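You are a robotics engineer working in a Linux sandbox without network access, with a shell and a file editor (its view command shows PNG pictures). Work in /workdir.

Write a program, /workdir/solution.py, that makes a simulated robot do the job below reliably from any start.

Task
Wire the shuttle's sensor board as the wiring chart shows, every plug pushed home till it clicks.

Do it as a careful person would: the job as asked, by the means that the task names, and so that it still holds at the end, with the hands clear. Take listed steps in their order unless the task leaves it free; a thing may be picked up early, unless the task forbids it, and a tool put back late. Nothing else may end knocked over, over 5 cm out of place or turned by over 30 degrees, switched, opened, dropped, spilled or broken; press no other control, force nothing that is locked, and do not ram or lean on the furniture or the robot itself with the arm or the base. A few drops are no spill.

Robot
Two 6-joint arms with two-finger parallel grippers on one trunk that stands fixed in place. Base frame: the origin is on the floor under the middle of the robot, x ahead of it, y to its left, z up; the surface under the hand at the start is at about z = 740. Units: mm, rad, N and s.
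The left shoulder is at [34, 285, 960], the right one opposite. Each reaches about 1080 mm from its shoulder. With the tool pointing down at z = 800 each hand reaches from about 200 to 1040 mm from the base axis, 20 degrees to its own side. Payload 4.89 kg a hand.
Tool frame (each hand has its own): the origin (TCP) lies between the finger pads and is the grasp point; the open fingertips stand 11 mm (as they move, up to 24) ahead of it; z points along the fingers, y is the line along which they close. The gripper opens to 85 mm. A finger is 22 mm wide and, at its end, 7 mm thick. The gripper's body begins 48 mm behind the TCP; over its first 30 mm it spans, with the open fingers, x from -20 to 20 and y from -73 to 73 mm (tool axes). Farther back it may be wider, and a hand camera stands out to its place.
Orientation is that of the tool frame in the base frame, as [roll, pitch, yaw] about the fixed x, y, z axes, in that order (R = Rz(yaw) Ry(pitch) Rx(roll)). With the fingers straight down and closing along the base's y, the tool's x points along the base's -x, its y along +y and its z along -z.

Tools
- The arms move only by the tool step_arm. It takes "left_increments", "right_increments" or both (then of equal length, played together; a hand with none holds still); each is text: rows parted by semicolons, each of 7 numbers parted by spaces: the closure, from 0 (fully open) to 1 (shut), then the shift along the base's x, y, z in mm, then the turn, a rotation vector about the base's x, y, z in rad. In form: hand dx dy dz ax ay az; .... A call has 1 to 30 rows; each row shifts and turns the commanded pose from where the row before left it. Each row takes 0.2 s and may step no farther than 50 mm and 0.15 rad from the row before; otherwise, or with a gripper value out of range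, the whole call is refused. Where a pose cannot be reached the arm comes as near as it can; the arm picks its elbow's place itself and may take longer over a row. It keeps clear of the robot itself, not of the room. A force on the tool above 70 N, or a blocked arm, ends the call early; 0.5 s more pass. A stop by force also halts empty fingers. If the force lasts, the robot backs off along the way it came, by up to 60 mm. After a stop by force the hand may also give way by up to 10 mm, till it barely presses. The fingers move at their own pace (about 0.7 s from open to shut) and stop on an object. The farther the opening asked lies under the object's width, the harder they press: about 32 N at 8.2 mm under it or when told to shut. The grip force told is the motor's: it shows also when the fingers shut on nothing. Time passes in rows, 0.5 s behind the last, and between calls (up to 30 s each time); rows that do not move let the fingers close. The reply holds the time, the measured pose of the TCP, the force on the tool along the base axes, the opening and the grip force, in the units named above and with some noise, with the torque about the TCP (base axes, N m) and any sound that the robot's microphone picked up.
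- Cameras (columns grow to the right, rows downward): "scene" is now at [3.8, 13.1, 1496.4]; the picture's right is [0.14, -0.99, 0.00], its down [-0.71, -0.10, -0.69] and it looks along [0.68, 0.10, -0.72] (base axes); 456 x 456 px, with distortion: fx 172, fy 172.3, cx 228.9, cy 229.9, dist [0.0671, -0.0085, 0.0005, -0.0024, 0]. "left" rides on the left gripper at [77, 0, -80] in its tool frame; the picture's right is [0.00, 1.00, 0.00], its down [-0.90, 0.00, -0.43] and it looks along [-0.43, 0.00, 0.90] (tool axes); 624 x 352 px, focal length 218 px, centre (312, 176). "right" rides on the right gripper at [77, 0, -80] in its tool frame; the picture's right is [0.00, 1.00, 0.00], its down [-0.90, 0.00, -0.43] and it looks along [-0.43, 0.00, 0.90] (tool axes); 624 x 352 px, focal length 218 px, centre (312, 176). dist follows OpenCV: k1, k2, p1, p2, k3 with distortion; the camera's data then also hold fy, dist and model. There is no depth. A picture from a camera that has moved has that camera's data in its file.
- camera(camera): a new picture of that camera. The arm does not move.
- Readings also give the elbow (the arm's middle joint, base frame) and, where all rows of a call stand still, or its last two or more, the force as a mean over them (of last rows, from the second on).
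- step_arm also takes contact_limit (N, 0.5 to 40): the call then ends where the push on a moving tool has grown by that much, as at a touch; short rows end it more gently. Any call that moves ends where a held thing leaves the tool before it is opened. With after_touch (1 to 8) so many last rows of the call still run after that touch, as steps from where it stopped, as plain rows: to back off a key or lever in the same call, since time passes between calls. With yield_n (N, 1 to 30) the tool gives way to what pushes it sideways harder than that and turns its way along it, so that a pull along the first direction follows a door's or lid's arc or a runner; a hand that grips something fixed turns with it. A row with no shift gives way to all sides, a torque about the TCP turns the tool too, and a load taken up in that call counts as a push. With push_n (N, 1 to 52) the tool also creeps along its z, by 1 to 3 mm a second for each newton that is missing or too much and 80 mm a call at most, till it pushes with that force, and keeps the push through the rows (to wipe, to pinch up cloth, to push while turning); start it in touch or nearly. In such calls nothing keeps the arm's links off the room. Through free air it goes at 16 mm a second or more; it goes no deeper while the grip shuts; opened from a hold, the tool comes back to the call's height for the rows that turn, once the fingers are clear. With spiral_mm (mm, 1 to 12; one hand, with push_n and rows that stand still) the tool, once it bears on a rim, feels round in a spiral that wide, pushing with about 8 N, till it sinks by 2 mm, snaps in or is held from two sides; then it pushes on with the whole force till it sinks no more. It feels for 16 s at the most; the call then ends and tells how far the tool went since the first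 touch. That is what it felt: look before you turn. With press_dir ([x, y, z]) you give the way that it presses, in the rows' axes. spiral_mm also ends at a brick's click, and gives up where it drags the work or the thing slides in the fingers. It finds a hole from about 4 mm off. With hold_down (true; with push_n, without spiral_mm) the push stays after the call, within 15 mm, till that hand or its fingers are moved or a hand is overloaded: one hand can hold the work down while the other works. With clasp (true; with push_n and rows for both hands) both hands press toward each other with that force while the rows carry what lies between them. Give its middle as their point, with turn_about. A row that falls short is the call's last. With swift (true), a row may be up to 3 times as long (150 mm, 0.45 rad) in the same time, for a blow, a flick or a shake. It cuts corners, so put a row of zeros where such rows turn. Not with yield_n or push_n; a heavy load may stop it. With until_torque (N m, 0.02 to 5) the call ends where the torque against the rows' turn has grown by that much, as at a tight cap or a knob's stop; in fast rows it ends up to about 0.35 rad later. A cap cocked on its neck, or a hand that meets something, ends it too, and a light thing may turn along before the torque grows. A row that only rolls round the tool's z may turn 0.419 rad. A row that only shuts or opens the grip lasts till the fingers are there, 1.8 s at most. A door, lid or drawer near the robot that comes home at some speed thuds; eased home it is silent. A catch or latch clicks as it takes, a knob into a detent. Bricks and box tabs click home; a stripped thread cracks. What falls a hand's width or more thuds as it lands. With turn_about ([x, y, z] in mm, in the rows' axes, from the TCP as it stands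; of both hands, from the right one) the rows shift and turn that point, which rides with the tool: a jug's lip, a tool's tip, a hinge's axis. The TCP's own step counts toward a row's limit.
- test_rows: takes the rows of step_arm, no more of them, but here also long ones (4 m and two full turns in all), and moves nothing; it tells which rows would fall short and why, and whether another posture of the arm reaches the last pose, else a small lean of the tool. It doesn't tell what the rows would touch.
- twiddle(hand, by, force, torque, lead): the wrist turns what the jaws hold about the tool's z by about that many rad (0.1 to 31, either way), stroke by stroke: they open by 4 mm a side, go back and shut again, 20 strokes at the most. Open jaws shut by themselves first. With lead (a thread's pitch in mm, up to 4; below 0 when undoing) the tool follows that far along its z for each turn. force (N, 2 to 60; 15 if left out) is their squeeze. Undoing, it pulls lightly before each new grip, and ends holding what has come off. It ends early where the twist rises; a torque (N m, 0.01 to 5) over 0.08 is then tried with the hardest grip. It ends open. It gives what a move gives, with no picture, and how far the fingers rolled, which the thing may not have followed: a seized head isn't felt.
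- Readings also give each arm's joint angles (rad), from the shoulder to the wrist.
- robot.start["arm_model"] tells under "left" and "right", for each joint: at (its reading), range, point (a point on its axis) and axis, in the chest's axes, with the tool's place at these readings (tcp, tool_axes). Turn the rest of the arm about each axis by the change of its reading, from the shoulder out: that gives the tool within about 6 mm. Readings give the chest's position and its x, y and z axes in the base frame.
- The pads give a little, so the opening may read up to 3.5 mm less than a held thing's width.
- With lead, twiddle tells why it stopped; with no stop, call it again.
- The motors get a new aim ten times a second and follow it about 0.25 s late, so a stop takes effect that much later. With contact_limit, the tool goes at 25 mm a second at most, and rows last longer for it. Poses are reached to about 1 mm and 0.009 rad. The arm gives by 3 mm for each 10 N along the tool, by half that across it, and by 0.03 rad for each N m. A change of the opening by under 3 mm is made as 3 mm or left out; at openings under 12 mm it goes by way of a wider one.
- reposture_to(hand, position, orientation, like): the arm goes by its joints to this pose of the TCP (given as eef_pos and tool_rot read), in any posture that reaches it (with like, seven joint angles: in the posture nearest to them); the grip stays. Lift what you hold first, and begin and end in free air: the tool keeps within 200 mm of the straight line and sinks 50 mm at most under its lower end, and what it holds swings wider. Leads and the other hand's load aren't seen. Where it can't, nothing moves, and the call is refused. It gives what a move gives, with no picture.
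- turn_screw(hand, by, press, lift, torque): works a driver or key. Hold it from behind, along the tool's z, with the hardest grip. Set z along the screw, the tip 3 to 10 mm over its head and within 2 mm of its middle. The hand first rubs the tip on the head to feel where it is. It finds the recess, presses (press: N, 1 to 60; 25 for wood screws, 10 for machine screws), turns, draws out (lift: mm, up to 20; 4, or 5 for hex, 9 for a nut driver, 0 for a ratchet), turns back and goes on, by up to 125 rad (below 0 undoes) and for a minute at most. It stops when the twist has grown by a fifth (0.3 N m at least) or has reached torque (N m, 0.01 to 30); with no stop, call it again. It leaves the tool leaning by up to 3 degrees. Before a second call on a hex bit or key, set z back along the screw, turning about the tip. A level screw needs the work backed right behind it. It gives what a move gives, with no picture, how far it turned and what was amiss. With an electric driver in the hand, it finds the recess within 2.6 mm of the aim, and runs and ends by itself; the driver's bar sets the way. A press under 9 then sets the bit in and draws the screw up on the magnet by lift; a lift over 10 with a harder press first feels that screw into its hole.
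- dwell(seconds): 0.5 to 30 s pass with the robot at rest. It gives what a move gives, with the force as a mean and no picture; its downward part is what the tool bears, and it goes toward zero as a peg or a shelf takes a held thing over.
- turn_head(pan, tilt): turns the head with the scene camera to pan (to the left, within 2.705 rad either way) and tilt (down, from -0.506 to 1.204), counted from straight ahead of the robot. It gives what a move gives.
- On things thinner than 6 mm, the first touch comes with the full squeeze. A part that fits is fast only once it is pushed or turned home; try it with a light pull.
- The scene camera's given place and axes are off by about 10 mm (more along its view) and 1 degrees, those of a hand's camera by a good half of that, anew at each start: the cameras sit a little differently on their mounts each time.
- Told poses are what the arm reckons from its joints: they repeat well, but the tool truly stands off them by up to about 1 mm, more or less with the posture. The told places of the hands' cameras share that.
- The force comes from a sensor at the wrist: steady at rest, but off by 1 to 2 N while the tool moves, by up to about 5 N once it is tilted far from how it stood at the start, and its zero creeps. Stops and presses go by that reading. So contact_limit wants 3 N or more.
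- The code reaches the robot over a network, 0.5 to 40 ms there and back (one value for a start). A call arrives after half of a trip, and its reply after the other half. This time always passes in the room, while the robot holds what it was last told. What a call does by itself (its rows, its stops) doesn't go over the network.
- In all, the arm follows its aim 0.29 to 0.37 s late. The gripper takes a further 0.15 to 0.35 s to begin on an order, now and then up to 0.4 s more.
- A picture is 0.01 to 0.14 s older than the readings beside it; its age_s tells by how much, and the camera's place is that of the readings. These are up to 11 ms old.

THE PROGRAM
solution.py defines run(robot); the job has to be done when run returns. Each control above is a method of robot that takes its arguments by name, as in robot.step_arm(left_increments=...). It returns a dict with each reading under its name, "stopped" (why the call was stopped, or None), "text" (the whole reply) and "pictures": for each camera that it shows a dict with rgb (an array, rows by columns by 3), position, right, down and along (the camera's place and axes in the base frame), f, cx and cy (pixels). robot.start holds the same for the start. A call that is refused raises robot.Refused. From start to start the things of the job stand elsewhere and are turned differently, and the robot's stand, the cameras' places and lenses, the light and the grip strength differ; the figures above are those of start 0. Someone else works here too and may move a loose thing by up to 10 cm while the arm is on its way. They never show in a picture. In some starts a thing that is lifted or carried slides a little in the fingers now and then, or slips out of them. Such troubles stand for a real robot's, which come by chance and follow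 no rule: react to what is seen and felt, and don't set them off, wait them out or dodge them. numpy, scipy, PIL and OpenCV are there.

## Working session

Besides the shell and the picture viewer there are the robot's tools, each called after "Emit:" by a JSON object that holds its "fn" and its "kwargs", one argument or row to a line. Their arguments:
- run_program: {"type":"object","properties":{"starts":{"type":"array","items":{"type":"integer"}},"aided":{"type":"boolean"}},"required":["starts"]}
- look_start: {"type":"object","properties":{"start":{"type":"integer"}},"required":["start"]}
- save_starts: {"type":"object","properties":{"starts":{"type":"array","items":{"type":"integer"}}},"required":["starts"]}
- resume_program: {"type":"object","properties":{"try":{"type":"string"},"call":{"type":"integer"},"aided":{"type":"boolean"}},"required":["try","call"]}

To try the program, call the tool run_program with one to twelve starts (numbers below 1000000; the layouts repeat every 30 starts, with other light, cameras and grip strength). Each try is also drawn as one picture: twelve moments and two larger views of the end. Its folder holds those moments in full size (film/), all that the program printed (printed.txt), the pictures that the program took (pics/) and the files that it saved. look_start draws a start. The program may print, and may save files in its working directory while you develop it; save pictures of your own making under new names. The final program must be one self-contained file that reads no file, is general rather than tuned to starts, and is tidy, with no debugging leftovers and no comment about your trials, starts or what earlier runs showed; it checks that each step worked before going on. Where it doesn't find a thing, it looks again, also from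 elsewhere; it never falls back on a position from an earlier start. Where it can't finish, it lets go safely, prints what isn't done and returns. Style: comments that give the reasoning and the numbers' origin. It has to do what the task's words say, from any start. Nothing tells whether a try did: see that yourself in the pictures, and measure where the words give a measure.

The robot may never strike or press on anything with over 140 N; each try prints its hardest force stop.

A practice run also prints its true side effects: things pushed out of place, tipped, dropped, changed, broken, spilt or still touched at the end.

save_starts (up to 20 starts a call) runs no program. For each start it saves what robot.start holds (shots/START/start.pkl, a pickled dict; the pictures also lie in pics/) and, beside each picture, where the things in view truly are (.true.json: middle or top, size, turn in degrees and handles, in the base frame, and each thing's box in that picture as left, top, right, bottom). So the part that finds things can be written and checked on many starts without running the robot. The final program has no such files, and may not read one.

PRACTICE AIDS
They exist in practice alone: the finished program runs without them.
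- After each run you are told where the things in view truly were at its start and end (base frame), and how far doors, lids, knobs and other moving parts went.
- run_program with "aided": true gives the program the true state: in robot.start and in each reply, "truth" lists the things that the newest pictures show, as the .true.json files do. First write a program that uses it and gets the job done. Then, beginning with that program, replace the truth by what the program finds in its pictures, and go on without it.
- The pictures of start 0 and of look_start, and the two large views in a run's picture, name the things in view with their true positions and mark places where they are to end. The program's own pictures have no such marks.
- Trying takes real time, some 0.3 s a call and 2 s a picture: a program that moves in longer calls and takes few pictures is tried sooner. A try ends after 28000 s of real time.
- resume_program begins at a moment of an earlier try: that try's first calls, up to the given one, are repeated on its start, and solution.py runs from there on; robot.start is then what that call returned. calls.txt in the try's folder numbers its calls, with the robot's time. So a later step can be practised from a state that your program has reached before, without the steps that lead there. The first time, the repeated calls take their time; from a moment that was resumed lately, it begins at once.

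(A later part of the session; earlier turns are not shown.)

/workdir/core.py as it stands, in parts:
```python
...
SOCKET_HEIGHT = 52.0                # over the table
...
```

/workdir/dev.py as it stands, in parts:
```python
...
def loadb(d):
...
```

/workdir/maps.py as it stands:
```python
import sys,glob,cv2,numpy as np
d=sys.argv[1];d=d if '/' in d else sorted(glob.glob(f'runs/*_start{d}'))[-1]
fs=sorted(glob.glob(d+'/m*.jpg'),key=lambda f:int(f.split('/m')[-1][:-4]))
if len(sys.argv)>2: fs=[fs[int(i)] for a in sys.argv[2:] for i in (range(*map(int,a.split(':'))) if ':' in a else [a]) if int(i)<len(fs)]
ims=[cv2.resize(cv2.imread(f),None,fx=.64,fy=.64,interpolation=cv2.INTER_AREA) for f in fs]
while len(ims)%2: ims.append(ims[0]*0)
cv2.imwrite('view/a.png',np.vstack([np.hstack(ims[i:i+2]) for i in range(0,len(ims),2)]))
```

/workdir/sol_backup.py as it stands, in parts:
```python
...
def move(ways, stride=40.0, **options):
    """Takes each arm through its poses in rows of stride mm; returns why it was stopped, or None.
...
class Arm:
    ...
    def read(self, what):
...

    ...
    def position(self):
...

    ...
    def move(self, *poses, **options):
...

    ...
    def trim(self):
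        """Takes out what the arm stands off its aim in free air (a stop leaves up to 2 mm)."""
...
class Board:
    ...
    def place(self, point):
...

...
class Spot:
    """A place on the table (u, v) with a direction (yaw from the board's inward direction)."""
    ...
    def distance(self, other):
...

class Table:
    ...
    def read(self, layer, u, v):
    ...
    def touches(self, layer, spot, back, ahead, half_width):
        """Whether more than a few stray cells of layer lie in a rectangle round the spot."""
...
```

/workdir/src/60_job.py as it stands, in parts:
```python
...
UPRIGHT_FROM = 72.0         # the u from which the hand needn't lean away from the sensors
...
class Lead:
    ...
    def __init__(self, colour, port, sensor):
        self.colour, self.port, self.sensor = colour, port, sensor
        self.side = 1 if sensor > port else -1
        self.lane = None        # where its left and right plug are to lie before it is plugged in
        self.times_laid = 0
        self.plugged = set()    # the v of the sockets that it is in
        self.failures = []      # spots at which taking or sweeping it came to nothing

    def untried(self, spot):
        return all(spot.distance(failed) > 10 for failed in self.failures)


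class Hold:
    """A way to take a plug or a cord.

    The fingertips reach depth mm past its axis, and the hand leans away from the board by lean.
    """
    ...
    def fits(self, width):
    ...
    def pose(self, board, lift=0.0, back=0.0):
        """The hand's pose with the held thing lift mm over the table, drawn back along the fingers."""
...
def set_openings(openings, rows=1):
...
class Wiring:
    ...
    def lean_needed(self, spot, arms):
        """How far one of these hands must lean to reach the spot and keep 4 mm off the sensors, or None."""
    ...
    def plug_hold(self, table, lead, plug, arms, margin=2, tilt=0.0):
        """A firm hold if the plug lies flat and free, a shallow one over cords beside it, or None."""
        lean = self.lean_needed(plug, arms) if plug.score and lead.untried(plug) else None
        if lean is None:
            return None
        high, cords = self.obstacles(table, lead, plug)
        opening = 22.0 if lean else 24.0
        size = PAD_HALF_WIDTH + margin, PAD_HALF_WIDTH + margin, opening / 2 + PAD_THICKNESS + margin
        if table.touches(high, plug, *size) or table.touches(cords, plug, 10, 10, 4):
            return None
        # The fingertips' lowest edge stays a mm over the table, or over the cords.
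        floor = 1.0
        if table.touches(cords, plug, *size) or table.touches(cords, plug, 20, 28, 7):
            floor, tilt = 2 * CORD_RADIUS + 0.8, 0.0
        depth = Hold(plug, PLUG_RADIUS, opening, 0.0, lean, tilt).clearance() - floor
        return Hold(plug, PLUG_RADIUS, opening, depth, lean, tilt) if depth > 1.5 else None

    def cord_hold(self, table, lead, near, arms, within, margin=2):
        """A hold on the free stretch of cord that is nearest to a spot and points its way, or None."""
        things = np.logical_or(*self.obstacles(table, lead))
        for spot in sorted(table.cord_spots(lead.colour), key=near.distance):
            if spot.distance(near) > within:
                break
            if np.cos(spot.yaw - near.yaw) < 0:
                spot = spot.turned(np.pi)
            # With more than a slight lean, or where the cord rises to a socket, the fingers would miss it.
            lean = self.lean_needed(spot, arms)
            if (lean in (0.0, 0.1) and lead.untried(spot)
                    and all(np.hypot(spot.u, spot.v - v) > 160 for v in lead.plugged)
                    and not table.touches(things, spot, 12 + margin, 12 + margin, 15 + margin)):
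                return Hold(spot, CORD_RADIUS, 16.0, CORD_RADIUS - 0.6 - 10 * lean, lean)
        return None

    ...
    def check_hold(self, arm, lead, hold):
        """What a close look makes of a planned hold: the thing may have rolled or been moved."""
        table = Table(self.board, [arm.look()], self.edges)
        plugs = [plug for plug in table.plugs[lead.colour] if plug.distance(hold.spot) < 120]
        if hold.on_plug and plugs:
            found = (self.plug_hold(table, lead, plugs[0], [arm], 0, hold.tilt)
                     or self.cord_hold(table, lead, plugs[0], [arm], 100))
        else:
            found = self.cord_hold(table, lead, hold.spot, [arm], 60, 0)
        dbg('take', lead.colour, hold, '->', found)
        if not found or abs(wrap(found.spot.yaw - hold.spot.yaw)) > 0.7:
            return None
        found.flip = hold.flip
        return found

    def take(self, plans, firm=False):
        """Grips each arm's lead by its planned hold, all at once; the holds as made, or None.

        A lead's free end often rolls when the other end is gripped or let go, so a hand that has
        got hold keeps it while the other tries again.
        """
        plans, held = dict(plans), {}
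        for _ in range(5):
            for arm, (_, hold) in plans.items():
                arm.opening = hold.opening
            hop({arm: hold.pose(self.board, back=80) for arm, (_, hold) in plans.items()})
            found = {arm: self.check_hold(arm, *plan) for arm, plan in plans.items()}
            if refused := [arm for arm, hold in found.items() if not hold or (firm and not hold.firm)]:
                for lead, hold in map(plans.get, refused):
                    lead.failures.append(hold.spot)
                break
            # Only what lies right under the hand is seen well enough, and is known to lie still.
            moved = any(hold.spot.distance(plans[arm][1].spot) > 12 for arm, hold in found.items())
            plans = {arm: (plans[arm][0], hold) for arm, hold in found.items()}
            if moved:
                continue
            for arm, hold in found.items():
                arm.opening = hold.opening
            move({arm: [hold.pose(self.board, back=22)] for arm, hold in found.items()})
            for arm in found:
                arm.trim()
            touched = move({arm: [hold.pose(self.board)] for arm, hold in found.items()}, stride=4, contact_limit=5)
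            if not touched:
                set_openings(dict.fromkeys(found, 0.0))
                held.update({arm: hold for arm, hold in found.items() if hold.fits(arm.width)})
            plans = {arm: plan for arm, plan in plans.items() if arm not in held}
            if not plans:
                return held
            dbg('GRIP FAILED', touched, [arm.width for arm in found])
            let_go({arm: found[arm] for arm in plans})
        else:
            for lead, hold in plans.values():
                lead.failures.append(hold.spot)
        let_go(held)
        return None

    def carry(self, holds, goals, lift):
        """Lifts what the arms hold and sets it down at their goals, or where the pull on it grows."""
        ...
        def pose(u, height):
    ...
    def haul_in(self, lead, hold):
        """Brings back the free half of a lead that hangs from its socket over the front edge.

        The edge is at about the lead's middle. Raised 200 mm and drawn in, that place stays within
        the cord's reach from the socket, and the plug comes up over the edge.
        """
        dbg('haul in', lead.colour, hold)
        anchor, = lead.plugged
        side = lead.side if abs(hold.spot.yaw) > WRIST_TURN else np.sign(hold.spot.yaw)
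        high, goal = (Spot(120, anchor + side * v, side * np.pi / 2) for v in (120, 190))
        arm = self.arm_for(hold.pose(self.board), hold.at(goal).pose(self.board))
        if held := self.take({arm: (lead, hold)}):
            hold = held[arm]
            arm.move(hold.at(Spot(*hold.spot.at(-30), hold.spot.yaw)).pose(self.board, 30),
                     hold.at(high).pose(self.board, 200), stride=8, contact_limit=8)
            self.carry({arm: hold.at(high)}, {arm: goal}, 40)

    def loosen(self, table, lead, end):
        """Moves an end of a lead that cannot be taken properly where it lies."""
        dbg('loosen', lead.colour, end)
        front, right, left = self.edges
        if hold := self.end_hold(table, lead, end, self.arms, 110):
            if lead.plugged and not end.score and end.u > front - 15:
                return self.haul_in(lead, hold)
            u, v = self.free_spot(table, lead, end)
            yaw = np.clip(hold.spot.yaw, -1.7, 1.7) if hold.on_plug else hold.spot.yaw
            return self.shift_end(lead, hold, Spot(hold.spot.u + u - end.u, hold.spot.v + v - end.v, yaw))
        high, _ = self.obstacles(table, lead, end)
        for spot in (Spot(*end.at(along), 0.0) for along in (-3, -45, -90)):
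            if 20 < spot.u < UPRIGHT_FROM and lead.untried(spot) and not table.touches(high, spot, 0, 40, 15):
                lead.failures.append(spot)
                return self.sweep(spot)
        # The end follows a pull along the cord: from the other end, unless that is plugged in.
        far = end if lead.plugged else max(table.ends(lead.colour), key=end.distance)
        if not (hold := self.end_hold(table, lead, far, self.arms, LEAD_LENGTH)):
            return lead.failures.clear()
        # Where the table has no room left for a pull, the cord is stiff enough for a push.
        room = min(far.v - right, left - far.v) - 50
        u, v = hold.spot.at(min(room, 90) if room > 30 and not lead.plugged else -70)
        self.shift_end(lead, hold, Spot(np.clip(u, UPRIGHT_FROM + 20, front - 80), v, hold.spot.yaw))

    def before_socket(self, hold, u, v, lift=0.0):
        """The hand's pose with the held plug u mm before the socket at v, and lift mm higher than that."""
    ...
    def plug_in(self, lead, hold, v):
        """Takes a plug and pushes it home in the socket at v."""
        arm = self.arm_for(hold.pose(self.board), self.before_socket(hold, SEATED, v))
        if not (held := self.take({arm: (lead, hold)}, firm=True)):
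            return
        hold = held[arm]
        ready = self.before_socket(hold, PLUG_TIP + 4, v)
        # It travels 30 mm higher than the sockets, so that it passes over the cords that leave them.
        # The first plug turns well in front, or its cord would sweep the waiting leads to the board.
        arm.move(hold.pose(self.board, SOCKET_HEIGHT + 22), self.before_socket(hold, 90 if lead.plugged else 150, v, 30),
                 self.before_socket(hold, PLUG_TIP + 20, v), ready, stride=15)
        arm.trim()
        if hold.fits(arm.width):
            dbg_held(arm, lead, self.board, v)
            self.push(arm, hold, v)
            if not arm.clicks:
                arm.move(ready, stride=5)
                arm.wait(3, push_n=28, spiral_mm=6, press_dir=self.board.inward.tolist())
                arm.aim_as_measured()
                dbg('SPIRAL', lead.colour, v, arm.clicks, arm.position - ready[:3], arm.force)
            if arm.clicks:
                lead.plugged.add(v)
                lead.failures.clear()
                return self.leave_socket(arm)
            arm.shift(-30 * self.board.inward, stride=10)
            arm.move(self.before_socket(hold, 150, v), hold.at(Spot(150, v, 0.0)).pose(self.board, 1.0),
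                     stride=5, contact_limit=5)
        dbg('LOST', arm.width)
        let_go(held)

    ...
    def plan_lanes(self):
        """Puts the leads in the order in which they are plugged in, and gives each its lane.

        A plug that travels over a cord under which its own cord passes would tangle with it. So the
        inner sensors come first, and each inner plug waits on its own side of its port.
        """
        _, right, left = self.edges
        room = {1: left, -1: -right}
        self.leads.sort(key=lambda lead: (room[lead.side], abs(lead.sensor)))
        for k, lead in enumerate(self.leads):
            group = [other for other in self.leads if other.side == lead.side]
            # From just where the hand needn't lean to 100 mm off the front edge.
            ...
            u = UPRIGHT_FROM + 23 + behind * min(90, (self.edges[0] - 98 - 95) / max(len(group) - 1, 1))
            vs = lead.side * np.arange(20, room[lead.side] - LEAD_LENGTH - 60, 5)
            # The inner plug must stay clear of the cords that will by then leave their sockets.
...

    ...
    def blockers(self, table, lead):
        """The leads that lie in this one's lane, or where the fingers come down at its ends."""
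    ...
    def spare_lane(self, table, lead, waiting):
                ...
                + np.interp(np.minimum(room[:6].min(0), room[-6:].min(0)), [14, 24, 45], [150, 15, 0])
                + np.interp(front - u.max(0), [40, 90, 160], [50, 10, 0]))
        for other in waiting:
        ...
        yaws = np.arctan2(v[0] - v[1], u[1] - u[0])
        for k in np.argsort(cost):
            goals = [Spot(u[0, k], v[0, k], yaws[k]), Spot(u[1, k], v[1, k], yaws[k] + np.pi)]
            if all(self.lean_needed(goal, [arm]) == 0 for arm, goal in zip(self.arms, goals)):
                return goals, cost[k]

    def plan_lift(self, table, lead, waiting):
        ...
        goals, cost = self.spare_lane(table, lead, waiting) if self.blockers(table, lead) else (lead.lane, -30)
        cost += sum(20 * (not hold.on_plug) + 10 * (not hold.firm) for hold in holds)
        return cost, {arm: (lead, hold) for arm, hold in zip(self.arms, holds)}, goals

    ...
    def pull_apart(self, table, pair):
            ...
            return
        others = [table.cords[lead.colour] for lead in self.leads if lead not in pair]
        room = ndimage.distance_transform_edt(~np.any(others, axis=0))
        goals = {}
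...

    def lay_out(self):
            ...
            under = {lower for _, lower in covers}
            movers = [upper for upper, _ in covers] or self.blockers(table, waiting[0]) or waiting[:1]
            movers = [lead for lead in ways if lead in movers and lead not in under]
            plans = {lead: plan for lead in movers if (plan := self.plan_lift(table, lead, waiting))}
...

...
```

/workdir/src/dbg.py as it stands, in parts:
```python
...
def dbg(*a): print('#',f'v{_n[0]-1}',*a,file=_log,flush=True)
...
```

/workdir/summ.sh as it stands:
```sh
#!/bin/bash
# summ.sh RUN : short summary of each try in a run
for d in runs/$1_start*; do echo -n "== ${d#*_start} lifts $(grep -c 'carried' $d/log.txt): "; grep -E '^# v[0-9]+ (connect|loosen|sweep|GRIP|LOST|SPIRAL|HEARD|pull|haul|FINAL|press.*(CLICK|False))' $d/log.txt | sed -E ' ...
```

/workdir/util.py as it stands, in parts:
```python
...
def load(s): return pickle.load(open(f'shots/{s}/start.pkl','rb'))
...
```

Emit:
{"fn": "resume_program", "kwargs": {
  "try": "015_start22",
  "call": 218,
  "aided": true
}}

```text
start 22: the program ran to its end; ended at 417 s after 18 calls; force stops 0; side effects: none; picture: runs/016_start22/film.png
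truly, at the start (base frame, mm): blue lead middle [669.0, -9.0, 743.0]; blue plug middle [636.0, 252.0, 748.0], turned -175.0 degrees; blue plug middle [704.0, -270.0, 748.0], turned 10.0 degrees; yellow lead middle [820.0, 18.0, 743.0]; yellow plug middle [810.0, 280.0, 748.0], turned 180.0 degrees; yellow plug middle [831.0, -245.0, 748.0], turned 5.0 degrees; green lead middle [766.0, 180.0, 743.0]; green plug middle [759.0, 442.0, 748.0], turned 177.0 degrees; green plug middle [764.0, -82.0, 748.0], turned -3.0 degrees; white lead middle [768.0, 9.0, 745.0]; white plug middle [867.0, 246.0, 756.0], turned 144.0 degrees; white plug middle [754.0, -249.0, 748.0], turned 3.0 degrees; red lead middle [685.0, 204.0, 743.0]; red plug middle [671.0, 467.0, 748.0], turned -179.0 degrees; red plug middle [700.0, -58.0, 748.0], turned 6.0 degrees
truly, at the end (base frame, mm): blue lead middle [641.0, 165.0, 743.0]; blue plug middle [642.0, 429.0, 748.0], turned 177.0 degrees; blue plug middle [655.0, -97.0, 748.0], turned 3.0 degrees; yellow lead middle [818.0, 17.0, 743.0]; yellow plug middle [766.0, 275.0, 748.0], turned 119.0 degrees; yellow plug middle [845.0, -244.0, 748.0], turned 87.0 degrees; green lead middle [683.0, -178.0, 744.0]; green plug middle [651.0, 83.0, 748.0], turned 5.0 degrees; green plug middle [714.0, -437.0, 748.0], turned -153.0 degrees; white lead middle [742.0, -177.0, 743.0]; white plug middle [768.0, 85.0, 748.0], turned 170.0 degrees; white plug middle [741.0, -440.0, 748.0], turned 35.0 degrees; red lead middle [792.0, -253.0, 743.0]; red plug middle [799.0, 11.0, 748.0], turned 178.0 degrees; red plug middle [794.0, -516.0, 748.0], turned 6.0 degrees; wiring chart middle [1102.0, 236.0, 873.0], turned -89.0 degrees
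411.9 g(679,-441,749)-172 g(684,84,748)0
413.1 g(709,83,748)-4 g(710,82,748)-4 g(713,-436,748)-150
414.0 g(650,81,748)5 g(651,82,748)8 g(711,-437,748)-147 g(712,-437,748)-146
414.9 g(712,-437,748)-151 g(741,76,748)-14
415.7 g(693,86,748)-11 g(697,85,748)-13 g(712,-437,748)-151
416.6 g(651,83,748)5 g(714,-437,748)-153
```

```bash
cd /workdir; cat > solution.py <<'E'
import numpy as np, cv2, time
def run(robot):
    def where():
        r=robot.camera(camera='left')
        g=[t for t in r['truth'] if t['name']=='green plug' and t['centre'][1]>-150]
        return g[0] if g else None
    def watch(n,dt):
        o=[]
        for i in range(n):
            g=where();o.append(f"{g['centre'][0]:.0f}/{g['yaw']:.0f}" if g else '-');time.sleep(dt)
        print(' '.join(o));return g
    def rows(c,d,n):
        return robot.step_arm(left_increments=';'.join([f'{c} {d[0]/n} {d[1]/n} {d[2]/n} 0 0 0']*n))
    c=1-24/85
    rows(c,(0,0,0),3);watch(4,.1)
    rows(c,(0,0,40),1);watch(40,.1)
    g=watch(14,1.0)
    print(g)
    d=np.array([g['centre'][0]-686,g['centre'][1]-84,0])
    rows(c,d,4);rows(c,(0,0,-40),5);print(rows(1,(0,0,0),1)['left_width'])
    rows(1,(0,0,40),4);rows(1,-d,6);rows(1,(0,0,-40),6)
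    rows(c,(0,0,0),3);watch(2,.1)
    rows(c,(0,0,40),1);watch(20,.1);watch(6,1.0)
E
```

```text
(no output)
```

Emit:
{"fn": "resume_program", "kwargs": {
  "try": "015_start22",
  "call": 218,
  "aided": true
}}

```text
start 22: the program ran to its end; ended at 450 s after 96 calls; force stops 0; side effects: sb green lead b is still touched; picture: runs/017_start22/film.png
truly, at the start (base frame, mm): blue lead middle [669.0, -9.0, 743.0]; blue plug middle [636.0, 252.0, 748.0], turned -175.0 degrees; blue plug middle [704.0, -270.0, 748.0], turned 10.0 degrees; yellow lead middle [820.0, 18.0, 743.0]; yellow plug middle [810.0, 280.0, 748.0], turned 180.0 degrees; yellow plug middle [831.0, -245.0, 748.0], turned 5.0 degrees; green lead middle [766.0, 180.0, 743.0]; green plug middle [759.0, 442.0, 748.0], turned 177.0 degrees; green plug middle [764.0, -82.0, 748.0], turned -3.0 degrees; white lead middle [768.0, 9.0, 745.0]; white plug middle [867.0, 246.0, 756.0], turned 144.0 degrees; white plug middle [754.0, -249.0, 748.0], turned 3.0 degrees; red lead middle [685.0, 204.0, 743.0]; red plug middle [671.0, 467.0, 748.0], turned -179.0 degrees; red plug middle [700.0, -58.0, 748.0], turned 6.0 degrees
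truly, at the end (base frame, mm): blue lead middle [677.0, 165.0, 743.0]; blue plug middle [650.0, -94.0, 748.0], turned 69.0 degrees; yellow lead middle [818.0, 17.0, 743.0]; yellow plug middle [766.0, 275.0, 748.0], turned 119.0 degrees; yellow plug middle [845.0, -244.0, 748.0], turned 87.0 degrees; green lead middle [677.0, -177.0, 743.0]; green plug middle [663.0, 86.0, 748.0], turned 140.0 degrees; green plug middle [682.0, -440.0, 750.0], turned -150.0 degrees; white lead middle [737.0, -179.0, 743.0]; white plug middle [739.0, 83.0, 748.0], turned 1.0 degrees; white plug middle [737.0, -440.0, 748.0], turned -178.0 degrees; red lead middle [792.0, -253.0, 743.0]; red plug middle [799.0, 11.0, 748.0], turned 178.0 degrees; red plug middle [794.0, -516.0, 748.0], turned 6.0 degrees; wiring chart middle [1102.0, 236.0, 873.0], turned -89.0 degrees
687/8 687/8 687/8 687/8
688/174 684/-3 680/-2 678/-3 674/-1 671/-1 668/2 664/1 663/5 659/3 656/3 652/5 650/7 653/-179 652/180 652/178 652/167 652/159 652/17 652/29 652/169 652/166 652/129 652/95 652/80 652/80 652/80 652/80 652/80 652/80 652/80 652/80 652/80 652/80 652/80 652/80 652/80 652/80 652/80 652/80
652/80 652/80 652/80 652/80 652/80 652/80 652/80 652/80 652/80 652/80 652/80 652/80 652/80 652/80
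{'name': 'green plug', 'centre': [652.0, 84.0, 748.0], 'size': [16.0, 16.0, 60.0], 'yaw': 80.0, 'tilt': 90, 'foot_top_z': [740.0, 756.0]}
15.9
689/2 688/-3
664/2 663/-1 662/1 665/15 665/170 665/100 662/6 667/178 666/8 662/8 663/20 663/138 663/136 663/137 663/133 663/140 663/140 663/140 663/140 663/140
663/140 663/140 663/140 663/140 663/140 663/140
```

```bash
cd /workdir; cat > solution.py <<'E'
import numpy as np, cv2, time
def run(robot):
    def where():
        r=robot.camera(camera='left')
        g=[t for t in r['truth'] if t['name']=='green plug' and t['centre'][1]>-150]
        return g[0] if g else None
    def watch(n,dt):
        o=[]
        for i in range(n):
            g=where();o.append(f"{g['centre'][0]:.0f}" if g else '-');time.sleep(dt)
        print(' '.join(o));return g
    def rows(c,d,n):
        return robot.step_arm(left_increments=';'.join([f'{c} {d[0]/n} {d[1]/n} {d[2]/n} 0 0 0']*n))
    c=1-24/85
    rows(1,(0,0,30),3);rows(1,(18,0,0),2);rows(1,(0,0,-30),5)
    for k in range(7):
        rows(c,(0,0,0),3);watch(1,.1)
        rows(c,(0,0,40),1);g=watch(10,.5)
        d=np.array([g['centre'][0]-704,g['centre'][1]-84,0])
        rows(c,d,4);rows(c,(0,0,-40),5);w=rows(1,(0,0,0),1)['left_width']
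        if not 14<w<17: print('missed',w);break
        rows(1,(0,0,30),3);rows(1,-d,6);rows(1,(0,0,-30),5)
E
```

```text
(no output)
```

Emit:
{"fn": "resume_program", "kwargs": {
  "try": "015_start22",
  "call": 218,
  "aided": true
}}

```text
start 22: the program ran to its end; ended at 475 s after 76 calls; force stops 0; side effects: sb green lead a is still touched; sb green lead b is still touched; sb white lead a is still touched; picture: runs/018_start22/film.png
truly, at the start (base frame, mm): blue lead middle [669.0, -9.0, 743.0]; blue plug middle [636.0, 252.0, 748.0], turned -175.0 degrees; blue plug middle [704.0, -270.0, 748.0], turned 10.0 degrees; yellow lead middle [820.0, 18.0, 743.0]; yellow plug middle [810.0, 280.0, 748.0], turned 180.0 degrees; yellow plug middle [831.0, -245.0, 748.0], turned 5.0 degrees; green lead middle [766.0, 180.0, 743.0]; green plug middle [759.0, 442.0, 748.0], turned 177.0 degrees; green plug middle [764.0, -82.0, 748.0], turned -3.0 degrees; white lead middle [768.0, 9.0, 745.0]; white plug middle [867.0, 246.0, 756.0], turned 144.0 degrees; white plug middle [754.0, -249.0, 748.0], turned 3.0 degrees; red lead middle [685.0, 204.0, 743.0]; red plug middle [671.0, 467.0, 748.0], turned -179.0 degrees; red plug middle [700.0, -58.0, 748.0], turned 6.0 degrees
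truly, at the end (base frame, mm): blue lead middle [649.0, 166.0, 743.0]; blue plug middle [657.0, -97.0, 748.0], turned 6.0 degrees; yellow lead middle [818.0, 17.0, 743.0]; yellow plug middle [766.0, 275.0, 748.0], turned 119.0 degrees; yellow plug middle [845.0, -244.0, 748.0], turned 87.0 degrees; green lead middle [696.0, -178.0, 743.0]; green plug middle [718.0, 85.0, 748.0], turned 178.0 degrees; green plug middle [682.0, -440.0, 750.0], turned -150.0 degrees; white lead middle [734.0, -180.0, 743.0]; white plug middle [744.0, 83.0, 748.0], turned 1.0 degrees; white plug middle [713.0, -443.0, 748.0], turned 14.0 degrees; red lead middle [792.0, -253.0, 743.0]; red plug middle [799.0, 11.0, 748.0], turned 178.0 degrees; red plug middle [794.0, -516.0, 748.0], turned 6.0 degrees; wiring chart middle [1102.0, 236.0, 873.0], turned -89.0 degrees
705
705 705 705 705 705 705 705 705 705 705
704
696 681 669 659 655 657 653 657 663 663
703
703 703 703 703 703 703 703 703 703 703
705
690 679 688 696 702 714 717 718 718 718
missed 12.5
```

```bash
cd /workdir; cp sol_backup.py solution.py; cat > lifts.py <<'E'
import re,glob,sys,numpy as np
from dev import *
rows=[]
for d in sorted(sum((glob.glob(f'runs/{r}_start*') for r in sys.argv[1:]),[])):
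    if d.endswith('014_start22'): continue
    b=loadb(d);L=open(d+'/log.txt').read().split('\n');hist={}
    def truth(n0,n1,c):
        o={}
        for n in range(n0,n1):
            try: q=pickle.load(open(f'{d}/v{n:03d}.pkl','rb'))
            except: continue
            for t in q['truth'] or []:
                if t['name']==c+' plug':
                    p=b.place(np.array(t['centre']));k=[k for k in o if abs(k-p[1])<150];o[k[0] if k else p[1]]=np.r_[p,t['centre'][2]]
        return sorted(o.values(),key=lambda p:-p[1])
    for i,l in enumerate(L):
        m=re.match(r'# v(\d+) carried \[\((-?\d+),(-?\d+),[^)]*\), \((-?\d+),(-?\d+),[^)]*\)\] (\S+) \[(.*)\]',l)
        if not m: continue
        tk=[x for x in L[:i] if ' take ' in x][-2:];c=tk[0].split()[3]
        if tk[1].split()[3]!=c: continue
        n=int(m[1]);g=np.array(m.groups()[1:5],float).reshape(2,2);w=[float(x) for x in m[7].split(',')]
        at=[np.array(re.search(r'at \[([^\]]*)',x)[1].split(','),float) for x in L[i+3:i+5]]
        before=truth(n-1,n+1,c);after=truth(n+1,n+5,c)
        if len(after)<2 or len(before)<2: continue
        du=[after[k][0]-g[k,0] for k in (0,1)]
        rows.append((d[5:],n,c[0],''.join('P' if x>10 else 'c' for x in w),round(np.linalg.norm(before[0]-before[1])),round(np.linalg.norm(after[0]-after[1])),np.round(du).astype(int).tolist(),hist.get(c,0),[x.split('/')[-1] for x in tk]))
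        hist[c]=hist.get(c,0)+1
print(len(rows))
PP=[r for r in rows if r[3]=='PP'];mx=np.array([max(map(abs,r[6])) for r in PP])
print('PP',len(PP),np.histogram(mx,[0,4,7,12,20,40,80,1000])[0]);print('after len',np.percentile([r[5] for r in PP],[5,25,50,75,95]))
for r in rows:
    if max(map(abs,r[6]))>11: print(*r)
E
python lifts.py 014 015
```

```text
146
PP 140 [100  34   4   0   1   0   1]
after len [521.95 523.   525.   526.   527.  ]
015_start11 20 y cP 526 525 [20, 1] 0 ['d0.6r0.10', 'd7.0r0.00']
015_start22 56 g PP 519 305 [128, 201] 1 ['d7.0r0.00', 'd7.0r0.00']
015_start24 30 y PP 527 527 [-20, -1] 0 ['d7.0r0.00', 'd7.0r0.00']
```

```bash
cd /workdir; for s in 10 24 3 4 9; do echo == $s; grep -B5 -m1 'GRIP FAILED' runs/015_start$s/log.txt | cut -c1-170; done; for s in 10 2 3 6 8 9 19; do echo == $s; grep -B7 -m1 'SPIRAL' runs/015_start$s/log.txt | grep '^#' | cut -c1-120; done;  grep -h 'held off' runs/015_start*/log.txt | sed 's/.*off //' | tr -d '[]' | python -c "
import sys,numpy as np
a=np.array([l.split() for l in sys.stdin],float);print(a.mean(0),a.std(0),a.min(0),a.max(0))"
```

```text
== 10
# v81 take green plug(172,-400,-1.60)/d4.8r0.00 -> plug(173,-404,-1.61)/d4.8r0.00
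687.7 right 2  aim [ 716.55 -355.97  788.62   -1.61    0.2     0.  ] at [716.2, -356.4, 787.8] F [0.6, 0.0, 0.5] w 24.0  
688.6 right 1  aim [ 716.55 -355.97  788.62   -1.61    0.2     0.  ] at [715.8, -355.3, 789.4] F [0.5, -0.4, 0.2] w 24.0  
689.5 right 1  aim [ 716.55 -355.97  788.62   -1.61    0.2     0.  ] at [716.8, -356.3, 787.9] F [0.4, -0.2, 0.5] w 24.0  
691.7 right 6 {'contact_limit': 5} aim [ 716.39 -360.34  767.06   -1.61    0.2     0.  ] at [717.1, -359.6, 769.3] F [-0.2, -0.2, 2.2] w 23.6 stopped in row 6 (right hand
# v81 GRIP FAILED stopped in row 6 (right hand): the force on the tool changed by as much as was asked; the commanded pose now lies on the row's line, as far along as the
== 24
789.8 right 1  aim [ 688.25 -346.08  849.56   -1.66    0.      0.  ] at [688.7, -346.9, 849.0] F [-0.7, 1.1, 0.5] w 23.6  
# v93 take green plug(202,-386,-1.66)/d2.7r0.00 -> plug(203,-388,-1.67)/d7.0r0.00
791.3 right 2  aim [ 687.65 -348.21  787.26   -1.67    0.      0.  ] at [688.3, -348.7, 787.8] F [-1.2, 1.7, 0.4] w 23.6  
792.1 right 1  aim [ 687.65 -348.21  787.26   -1.67    0.      0.  ] at [687.4, -348.8, 786.7] F [-1.0, 1.6, 1.1] w 23.6  
794.4 right 6 {'contact_limit': 5} aim [ 687.65 -348.21  765.26   -1.67    0.      0.  ] at [687.7, -348.3, 767.4] F [-1.8, 1.3, 1.7] w 23.6 stopped in row 6 (right hand)
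# v93 GRIP FAILED stopped in row 6 (right hand): the force on the tool changed by as much as was asked; the commanded pose now lies on the row's line, as far along as the
== 3
568.0 right 1  aim [ 714.97 -309.21  849.56   -1.52    0.      0.  ] at [714.7, -311.0, 849.9] F [0.3, -0.7, -0.6] w 23.6  
# v71 take green plug(176,-399,-1.52)/d2.7r0.00 -> plug(176,-399,-1.53)/d7.0r0.00
569.6 right 2  aim [ 714.11 -310.01  787.26   -1.53    0.      0.  ] at [714.3, -312.1, 787.5] F [0.5, -0.6, -0.9] w 23.6  
570.5 right 1  aim [ 714.11 -310.01  787.26   -1.53    0.      0.  ] at [713.5, -309.9, 787.4] F [0.7, -0.3, -0.8] w 23.6  
572.6 right 6 {'contact_limit': 5} aim [ 714.11 -310.01  765.26   -1.53    0.      0.  ] at [714.2, -310.0, 768.0] F [-0.8, -0.5, 0.9] w 23.6 stopped in row 6 (right hand
# v71 GRIP FAILED stopped in row 6 (right hand): the force on the tool changed by as much as was asked; the commanded pose now lies on the row's line, as far along as the
== 4
230.2 left 1  aim [811.87 621.25 787.26   1.49   0.     0.  ] at [812.1, 621.2, 786.6] F [0.2, -0.2, -0.1] w 24.5  
231.0 right 1  aim [787.83 105.95 787.26  -1.59   0.     0.  ] at [788.4, 106.7, 787.7] F [0.2, 0.0, 0.5] w 24.1  
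231.8 right 1  aim [787.83 105.95 787.26  -1.59   0.     0.  ] at [787.5, 105.4, 787.1] F [0.2, 0.2, 0.7] w 24.1  
234.0 left 6 {'contact_limit': 5} aim [811.87 621.25 765.26   1.49   0.     0.  ] at [812.0, 621.2, 764.4] F [-0.1, 0.1, 0.6] w 24.5 stopped in row 6 (right hand): the fo
234.0 right 6 {'contact_limit': 5} aim [787.83 105.95 765.26  -1.59   0.     0.  ] at [787.1, 105.6, 764.9] F [-0.2, -0.6, 1.5] w 24.1 stopped in row 6 (right hand): the 
# v36 GRIP FAILED stopped in row 6 (right hand): the force on the tool changed by as much as was asked; the commanded pose now lies on the row's line, as far along as the
== 9
671.9 right 1  aim [ 691.41 -328.03  845.46   -1.72    0.2     0.  ] at [691.2, -327.0, 844.7] F [0.9, 1.0, -0.1] w 23.9  
# v82 take green plug(203,-388,-1.72)/d4.8r0.00 -> plug(213,-385,-1.67)/d4.8r0.00
673.5 right 2  aim [ 678.39 -336.62  788.62   -1.67    0.2     0.  ] at [678.6, -335.3, 787.5] F [0.1, 1.2, 0.4] w 23.9  
674.4 right 1  aim [ 678.39 -336.62  788.62   -1.67    0.2     0.  ] at [678.5, -336.3, 788.4] F [0.4, 1.8, 0.1] w 23.9  
676.0 right 6 {'contact_limit': 5} aim [ 677.96 -340.97  767.06   -1.67    0.2     0.  ] at [677.9, -338.5, 778.4] F [0.6, 1.0, 0.3] w 23.9 stopped in row 5 (right hand):
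# v82 GRIP FAILED stopped in row 5 (right hand): the force on the tool changed by as much as was asked; the commanded pose now lies on the row's line, as far along as the
== 10
# v70 held off [-2.3 -0.5  1.6]
# v70 pushed 200 0 [-8.846 -0.873 -0.012] [-0.7  0.3  1.1] True
# v70 SPIRAL yellow 200.06871600571117 1 [22.454 -0.063 -0.612] [-1.   0.2  0.8]
== 2
# v82 held off [-0.5  0.1  3.5]
# v82 pushed -290 0 [-12.174   0.165  -0.322] [-1.6 -0.8 -0.1] True
# v82 SPIRAL white -290.1416481397828 1 [18.026 -0.156 -2.122] [-2.6 -0.6  1.1]
== 3
# v55 held off [-2.6 -0.6 -1.1]
# v55 pushed 80 0 [-7.846 -0.356 -0.422] [-1.   0.2  0.5] True
# v55 SPIRAL yellow 80.0 1 [21.454  0.375  1.978] [-2.5 -0.1  2. ]
== 6
# v116 held off [-7.2  0.3  5.4]
# v116 pushed 305 0 [-3.862 -0.468 -0.793] [-2.2 -0.1  1.3] True
# v116 SPIRAL blue 304.8880230493861 0 [18.538  1.318  7.407] [-3.1 -0.2  1.4]
== 8
# v75 held off [-2.5  1.3  1. ]
# v75 pushed 40 0 [-7.71   0.132 -0.082] [-1.5  0.2 -0.1] True
# v75 SPIRAL green 40.0 1 [21.69  -0.742  0.418] [-3.7  0.1  1.7]
== 9
# v76 held off [-4.   0.7  0.8]
# v76 pushed 305 0 [-7.651  0.364  0.023] [-0.3 -1.2 -0.5] True
# v76 SPIRAL blue 304.70019959415424 1 [22.449 -0.736 -0.677] [-3.2 -0.9  1.4]
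== 19
# v170 held off [-5.4 -0.3  0.4]
# v170 pushed -80 0 [ 4.802  0.312 -0.529] [-8.8  2.2  0.6] False
# v170 SPIRAL white -80.0 1 [27.202  0.123  0.771] [-1.5 -0.9  0.4]
[-2.86410256  0.03504274  0.16068376] [1.37843349 0.62186874 0.87559086] [-7.2 -1.5 -2.1] [0.9 1.7 5.4]
```

```bash
cd /workdir; grep -E '^#' runs/015_start19/log.txt | grep -E 'map|connect|carried|press.*(CLICK|False)' | sed -E "s/map ([0-9]+) .*/m\1/; s/^# v[0-9]+ //; s/ None \[.*//; s/ plug\(.*//" | tr '\n' ';' | cut -c600-2600; python maps.py 19 11 13 15 21 23 25 26 28 31 32 34 38
```

```text
 yellow 200 (215,447,2.46);carried [(196,412,1.70)];m16;connect yellow 200 (207,413,1.69);m17;connect blue 0 (97,11,-1.64);m18;connect blue 305 (124,450,1.57);m19;connect green 40 (205,-62,1.57);m20;m21;connect green -190 (306,-355,-2.18) None;m22;m23;connect green -190 (307,-109,-2.65) None;carried [(120,-150,-1.57)];m24;m25;connect green -190 (124,-95,0.32);m26;m27;connect green -190 (123,-51,0.34);m28;m29;connect green -190 (123,-51,0.34) None;m30;m31;connect green -190 (123,-51,0.34) None;m32;m33;connect green -190 (127,-55,0.14) None;m34;m35;connect green -190 (126,-59,0.09) None;m36;connect white -80 (215,-63,1.80);carried [(211,-23,1.70)];m37;connect white -80 (215,-25,1.65);carried [(232,-1,1.65)];m38;connect white -80 (232,-4,1.66);m39;connect white -290 (143,-515,-1.34);m40;connect red -40 (91,-141,1.47);m41;connect red -390 (64,-471,-1.31);m42;m43;connect green -190 (142,-99,-1.35) None;carried [(103,-119,-1.20)];m44;m45;connect green -190 (87,-158,-1.27);m46;
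```

View /workdir/view/a.png

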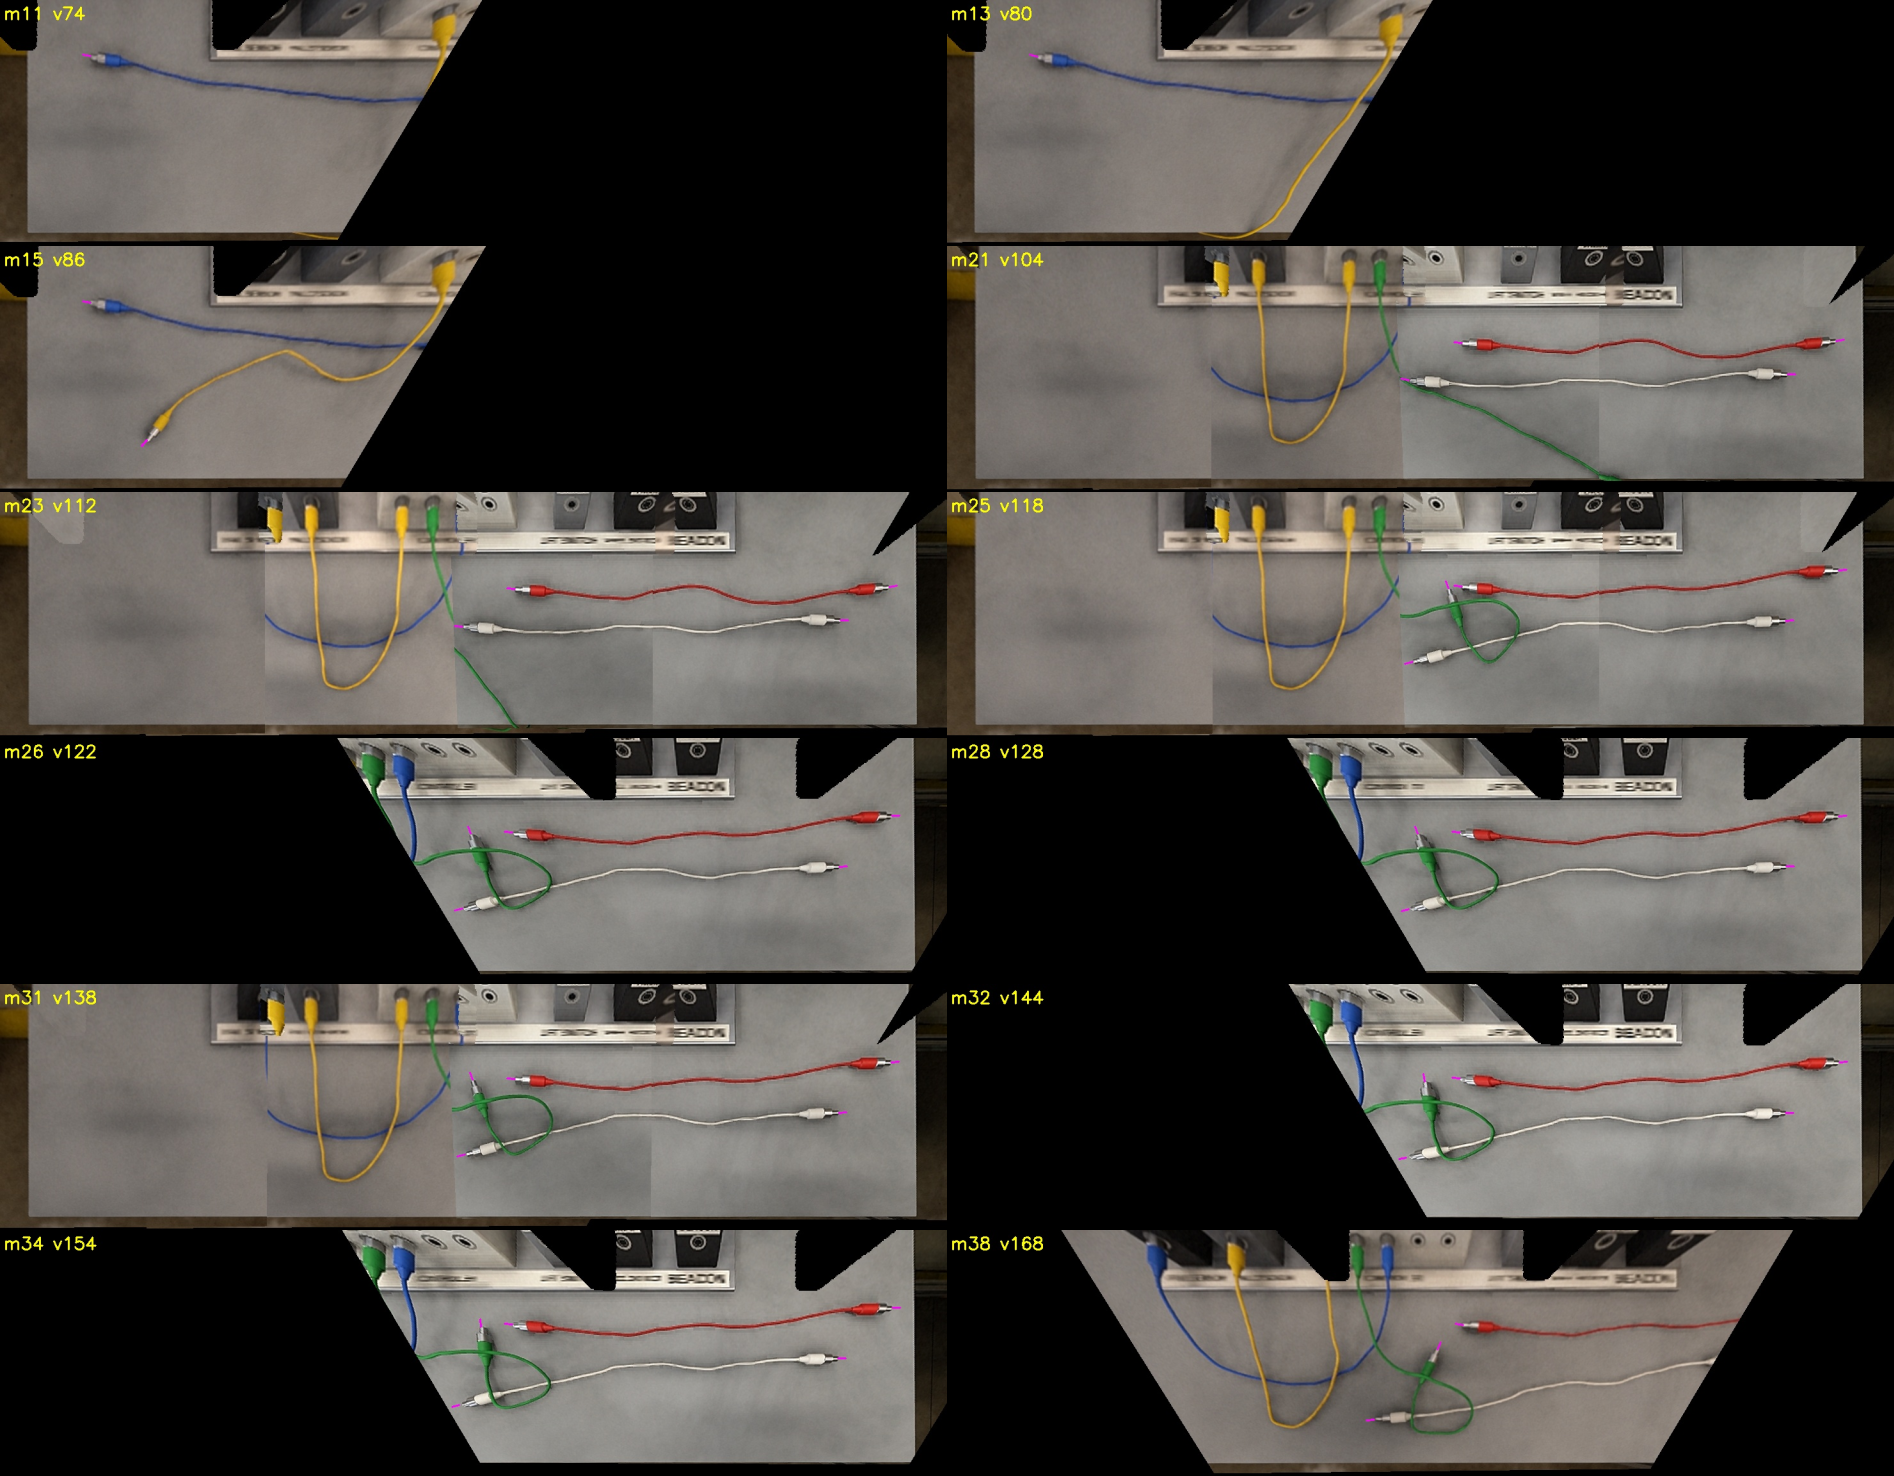

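```bash
cd /workdir
python - <<'E'
p='src/60_job.py';s=open(p).read()
def rep(a,b):
    global s
    assert s.count(a)==1,(s.count(a),a)
    s=s.replace(a,b)
rep('''        self.failures = []      # spots at which taking or sweeping it came to nothing

    def untried(self, spot):
        return all(spot.distance(failed) > 10 for failed in self.failures)
''','''        self.failures = []      # spots at which taking or sweeping it came to nothing
        self.crowded = []       # spots at which a cord was seen or felt right beside its plug

    def forget(self):
        self.failures, self.crowded = [], []


def among(spot, spots):
    return any(spot.distance(other) < 10 for other in spots)
''')
s=s.replace('lead.failures.clear()','lead.forget()')
rep('if plug.score and lead.untried(plug) else None','if plug.score and not among(plug, lead.failures) else None')
rep('(lean in (0.0, 0.1) and lead.untried(spot)','(lean in (0.0, 0.1) and not among(spot, lead.failures)')
rep('''            if 20 < spot.u < UPRIGHT_FROM and lead.untried(spot) and not table.touches(high, spot, 0, 40, 15):''',
'''            if 20 < spot.u < UPRIGHT_FROM and not (among(spot, lead.failures) or table.touches(high, spot, 0, 40, 15)):''')
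rep('''        if table.touches(cords, plug, *size) or table.touches(cords, plug, 20, 28, 7):
''','''        if among(plug, lead.crowded) or table.touches(cords, plug, *size) or table.touches(cords, plug, 20, 28, 7):
''')
rep('''        if hold.on_plug and plugs:
''','''        if hold.on_plug and plugs:
            if not hold.firm and not hold.lean:
                # From close by, the fingers may hide the cord that was seen beside the plug.
                lead.crowded.append(hold.spot)
''')
a=s.index('            if refused := ');b=s.index("            # Only what lies right under")
s=s[:a]+'''            if refused := [arm for arm, hold in found.items() if not hold or (firm and not hold.firm)]:
                for arm in refused:
                    lead, hold = plans[arm]
                    (lead.crowded if found[arm] and found[arm].on_plug else lead.failures).append(hold.spot)
                break
'''+s[b:]
a=s.index("            for arm, hold in found.items():\n                arm.opening");b=s.index("            plans = {arm: plan for arm, plan in plans.items() if arm not in held}")
s=s[:a]+'''            if blocked := self.descend(found):
                for lead, hold in map(plans.get, blocked):
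                    (lead.crowded if hold.firm and not among(hold.spot, lead.crowded) else lead.failures).append(hold.spot)
            else:
                set_openings(dict.fromkeys(found, 0.0))
                held.update({arm: hold for arm, hold in found.items() if hold.fits(arm.width)})
'''+s[b:]
rep("dbg('GRIP FAILED', touched, [arm.width for arm in found])","dbg('GRIP FAILED', 'stopped' * len(blocked), [arm.width for arm in found])")
rep('''    def take(self, plans, firm=False):''','''    def descend(self, holds):
        """Lowers the open fingers round the things; the arms that met something on the way."""
        for arm, hold in holds.items():
            arm.opening = hold.opening
        move({arm: [hold.pose(self.board, back=22)] for arm, hold in holds.items()})
        for arm in holds:
            arm.trim()
        poses = {arm: hold.pose(self.board) for arm, hold in holds.items()}
        if stopped := move({arm: [pose] for arm, pose in poses.items()}, stride=4, contact_limit=5):
            dbg('touched', stopped[:40], [arm.position - pose[:3] for arm, pose in poses.items()])
            # A touch within the last mm is the table's.
            if blocked := [arm for arm, pose in poses.items() if arm.position[2] > pose[2] + 1.2]:
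                return [arm for arm in blocked if f"{arm.name} hand" in stopped] or blocked
            move({arm: [hold.pose(self.board, back=0.8)] for arm, hold in holds.items()})
        return []

    def take(self, plans, firm=False):''')
rep('''        # The first plug turns well in front, or its cord would sweep the waiting leads to the board.
        arm.move(hold.pose(self.board, SOCKET_HEIGHT + 22), self.before_socket(hold, 90 if lead.plugged else 150, v, 30),
''','''        arm.move(hold.pose(self.board, SOCKET_HEIGHT + 22), self.before_socket(hold, 95, v, 30),
''')
rep('vs = lead.side * np.arange(20, room','vs = lead.side * np.arange(max(lead.side * lead.port - 20, 20), room')
# haul
rep('''        high, goal = (Spot(120, anchor + side * v, side * np.pi / 2) for v in (120, 190))
''','''        high, goal = (Spot(120, anchor + side * v, side * np.pi / 2) for v in (160, 110))
''')
rep('''                     hold.at(high).pose(self.board, 200), stride=8, contact_limit=8)
            self.carry({arm: hold.at(high)}, {arm: goal}, 40)
''','''                     hold.at(high).pose(self.board, 180), stride=8, contact_limit=8)
            # Coming down, the hand draws back from the plug, or the cord would curl over it.
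            self.carry({arm: hold.at(goal)}, {arm: goal}, 20)
''')
rep('Raised 200 mm','Raised 180 mm')
# spare lanes
rep('+ np.interp(front - u.max(0), [40, 90, 160], [50, 10, 0]))','+ np.interp(front - u.max(0), [40, 75, 100, 160], [140, 40, 10, 0]))')
rep('''            if all(self.lean_needed(goal, [arm]) == 0 for arm, goal in zip(self.arms, goals)):
                return goals, cost[k]
''','''            leans = [self.lean_needed(goal, [arm]) for arm, goal in zip(self.arms, goals)]
            if None not in leans and cost[k] + 60 * max(leans) < best[1]:
                best = goals, cost[k] + 60 * max(leans)
            if cost[k] > best[1]:
                break
        return best
''')
rep('''        for k in np.argsort(cost):
''','''        best = None, np.inf
        for k in np.argsort(cost):
''')
rep('''        cost += sum(20''','''        if not goals:
            return None
        cost += sum(20''')
rep('''            movers = [upper for upper, _ in covers] or self.blockers(table, waiting[0]) or waiting[:1]
''','''            movers = [upper for upper, _ in covers] or (
                self.blockers(table, waiting[0]) + [lead for lead in waiting if not self.blockers(table, lead)])
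''')
rep('''        others = [table.cords[lead.colour] for lead in self.leads if lead not in pair]
''','''        others = [table.cords[lead.colour] for lead in self.leads if lead not in leads]
''')
open(p,'w').write(s)
E
./build.sh src/dbg.py; cat t2.py
```

```text
import sys,time
import dev
from dev import *
import core
core.dbg=lambda *a:print('  ',*a);core.dbg_table=lambda t:None
Spot.__repr__=lambda s:f'({s.u:.0f},{s.v:.0f},{s.yaw:.2f})'
Hold.__repr__=lambda s:f'{"plug" if s.on_plug else "cord"}{s.spot}/d{s.depth:.1f}r{s.lean:.2f}'
class Done(Exception):pass
for st in sys.argv[1:]:
    d=rundir(st,'011');b=loadb(d);n=int([l for l in open(d+'/log.txt') if ' map 0 ' in l][0].split()[1][1:]);views=[loadv(d,i) for i in range(n-3,n+1)]
    class R: start=pickle.load(open('shots/0/start.pkl','rb'))
    J=Wiring(R);J.board=b;J.leads=[Lead(c,p,b.sensors[k]) for p,(c,k) in zip(b.ports,read_chart(0,0,0))]
    t=time.time();J.edges=Table(b,views).edges();T=Table(b,views,J.edges);J.whole_table=lambda:T
    print(st,J.edges,time.time()-t)
    def take(plans,firm=False): print('   TAKE',[(a.name,l.colour,h) for a,(l,h) in plans.items()]);return {a:h for a,(l,h) in plans.items()}
    def carry(h,g,l): print('   CARRY',list(g.values()),l,[J.lean_needed(x,[a]) for a,x in g.items()]);raise Done
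    def sweep(s): print('   SWEEP',s);raise Done
    J.take,J.carry,J.sweep=take,carry,sweep;J.arm_for=lambda *p:J.arms[0]
    try:J.lay_out()
    except Done:print('   t',time.time()-t)
```

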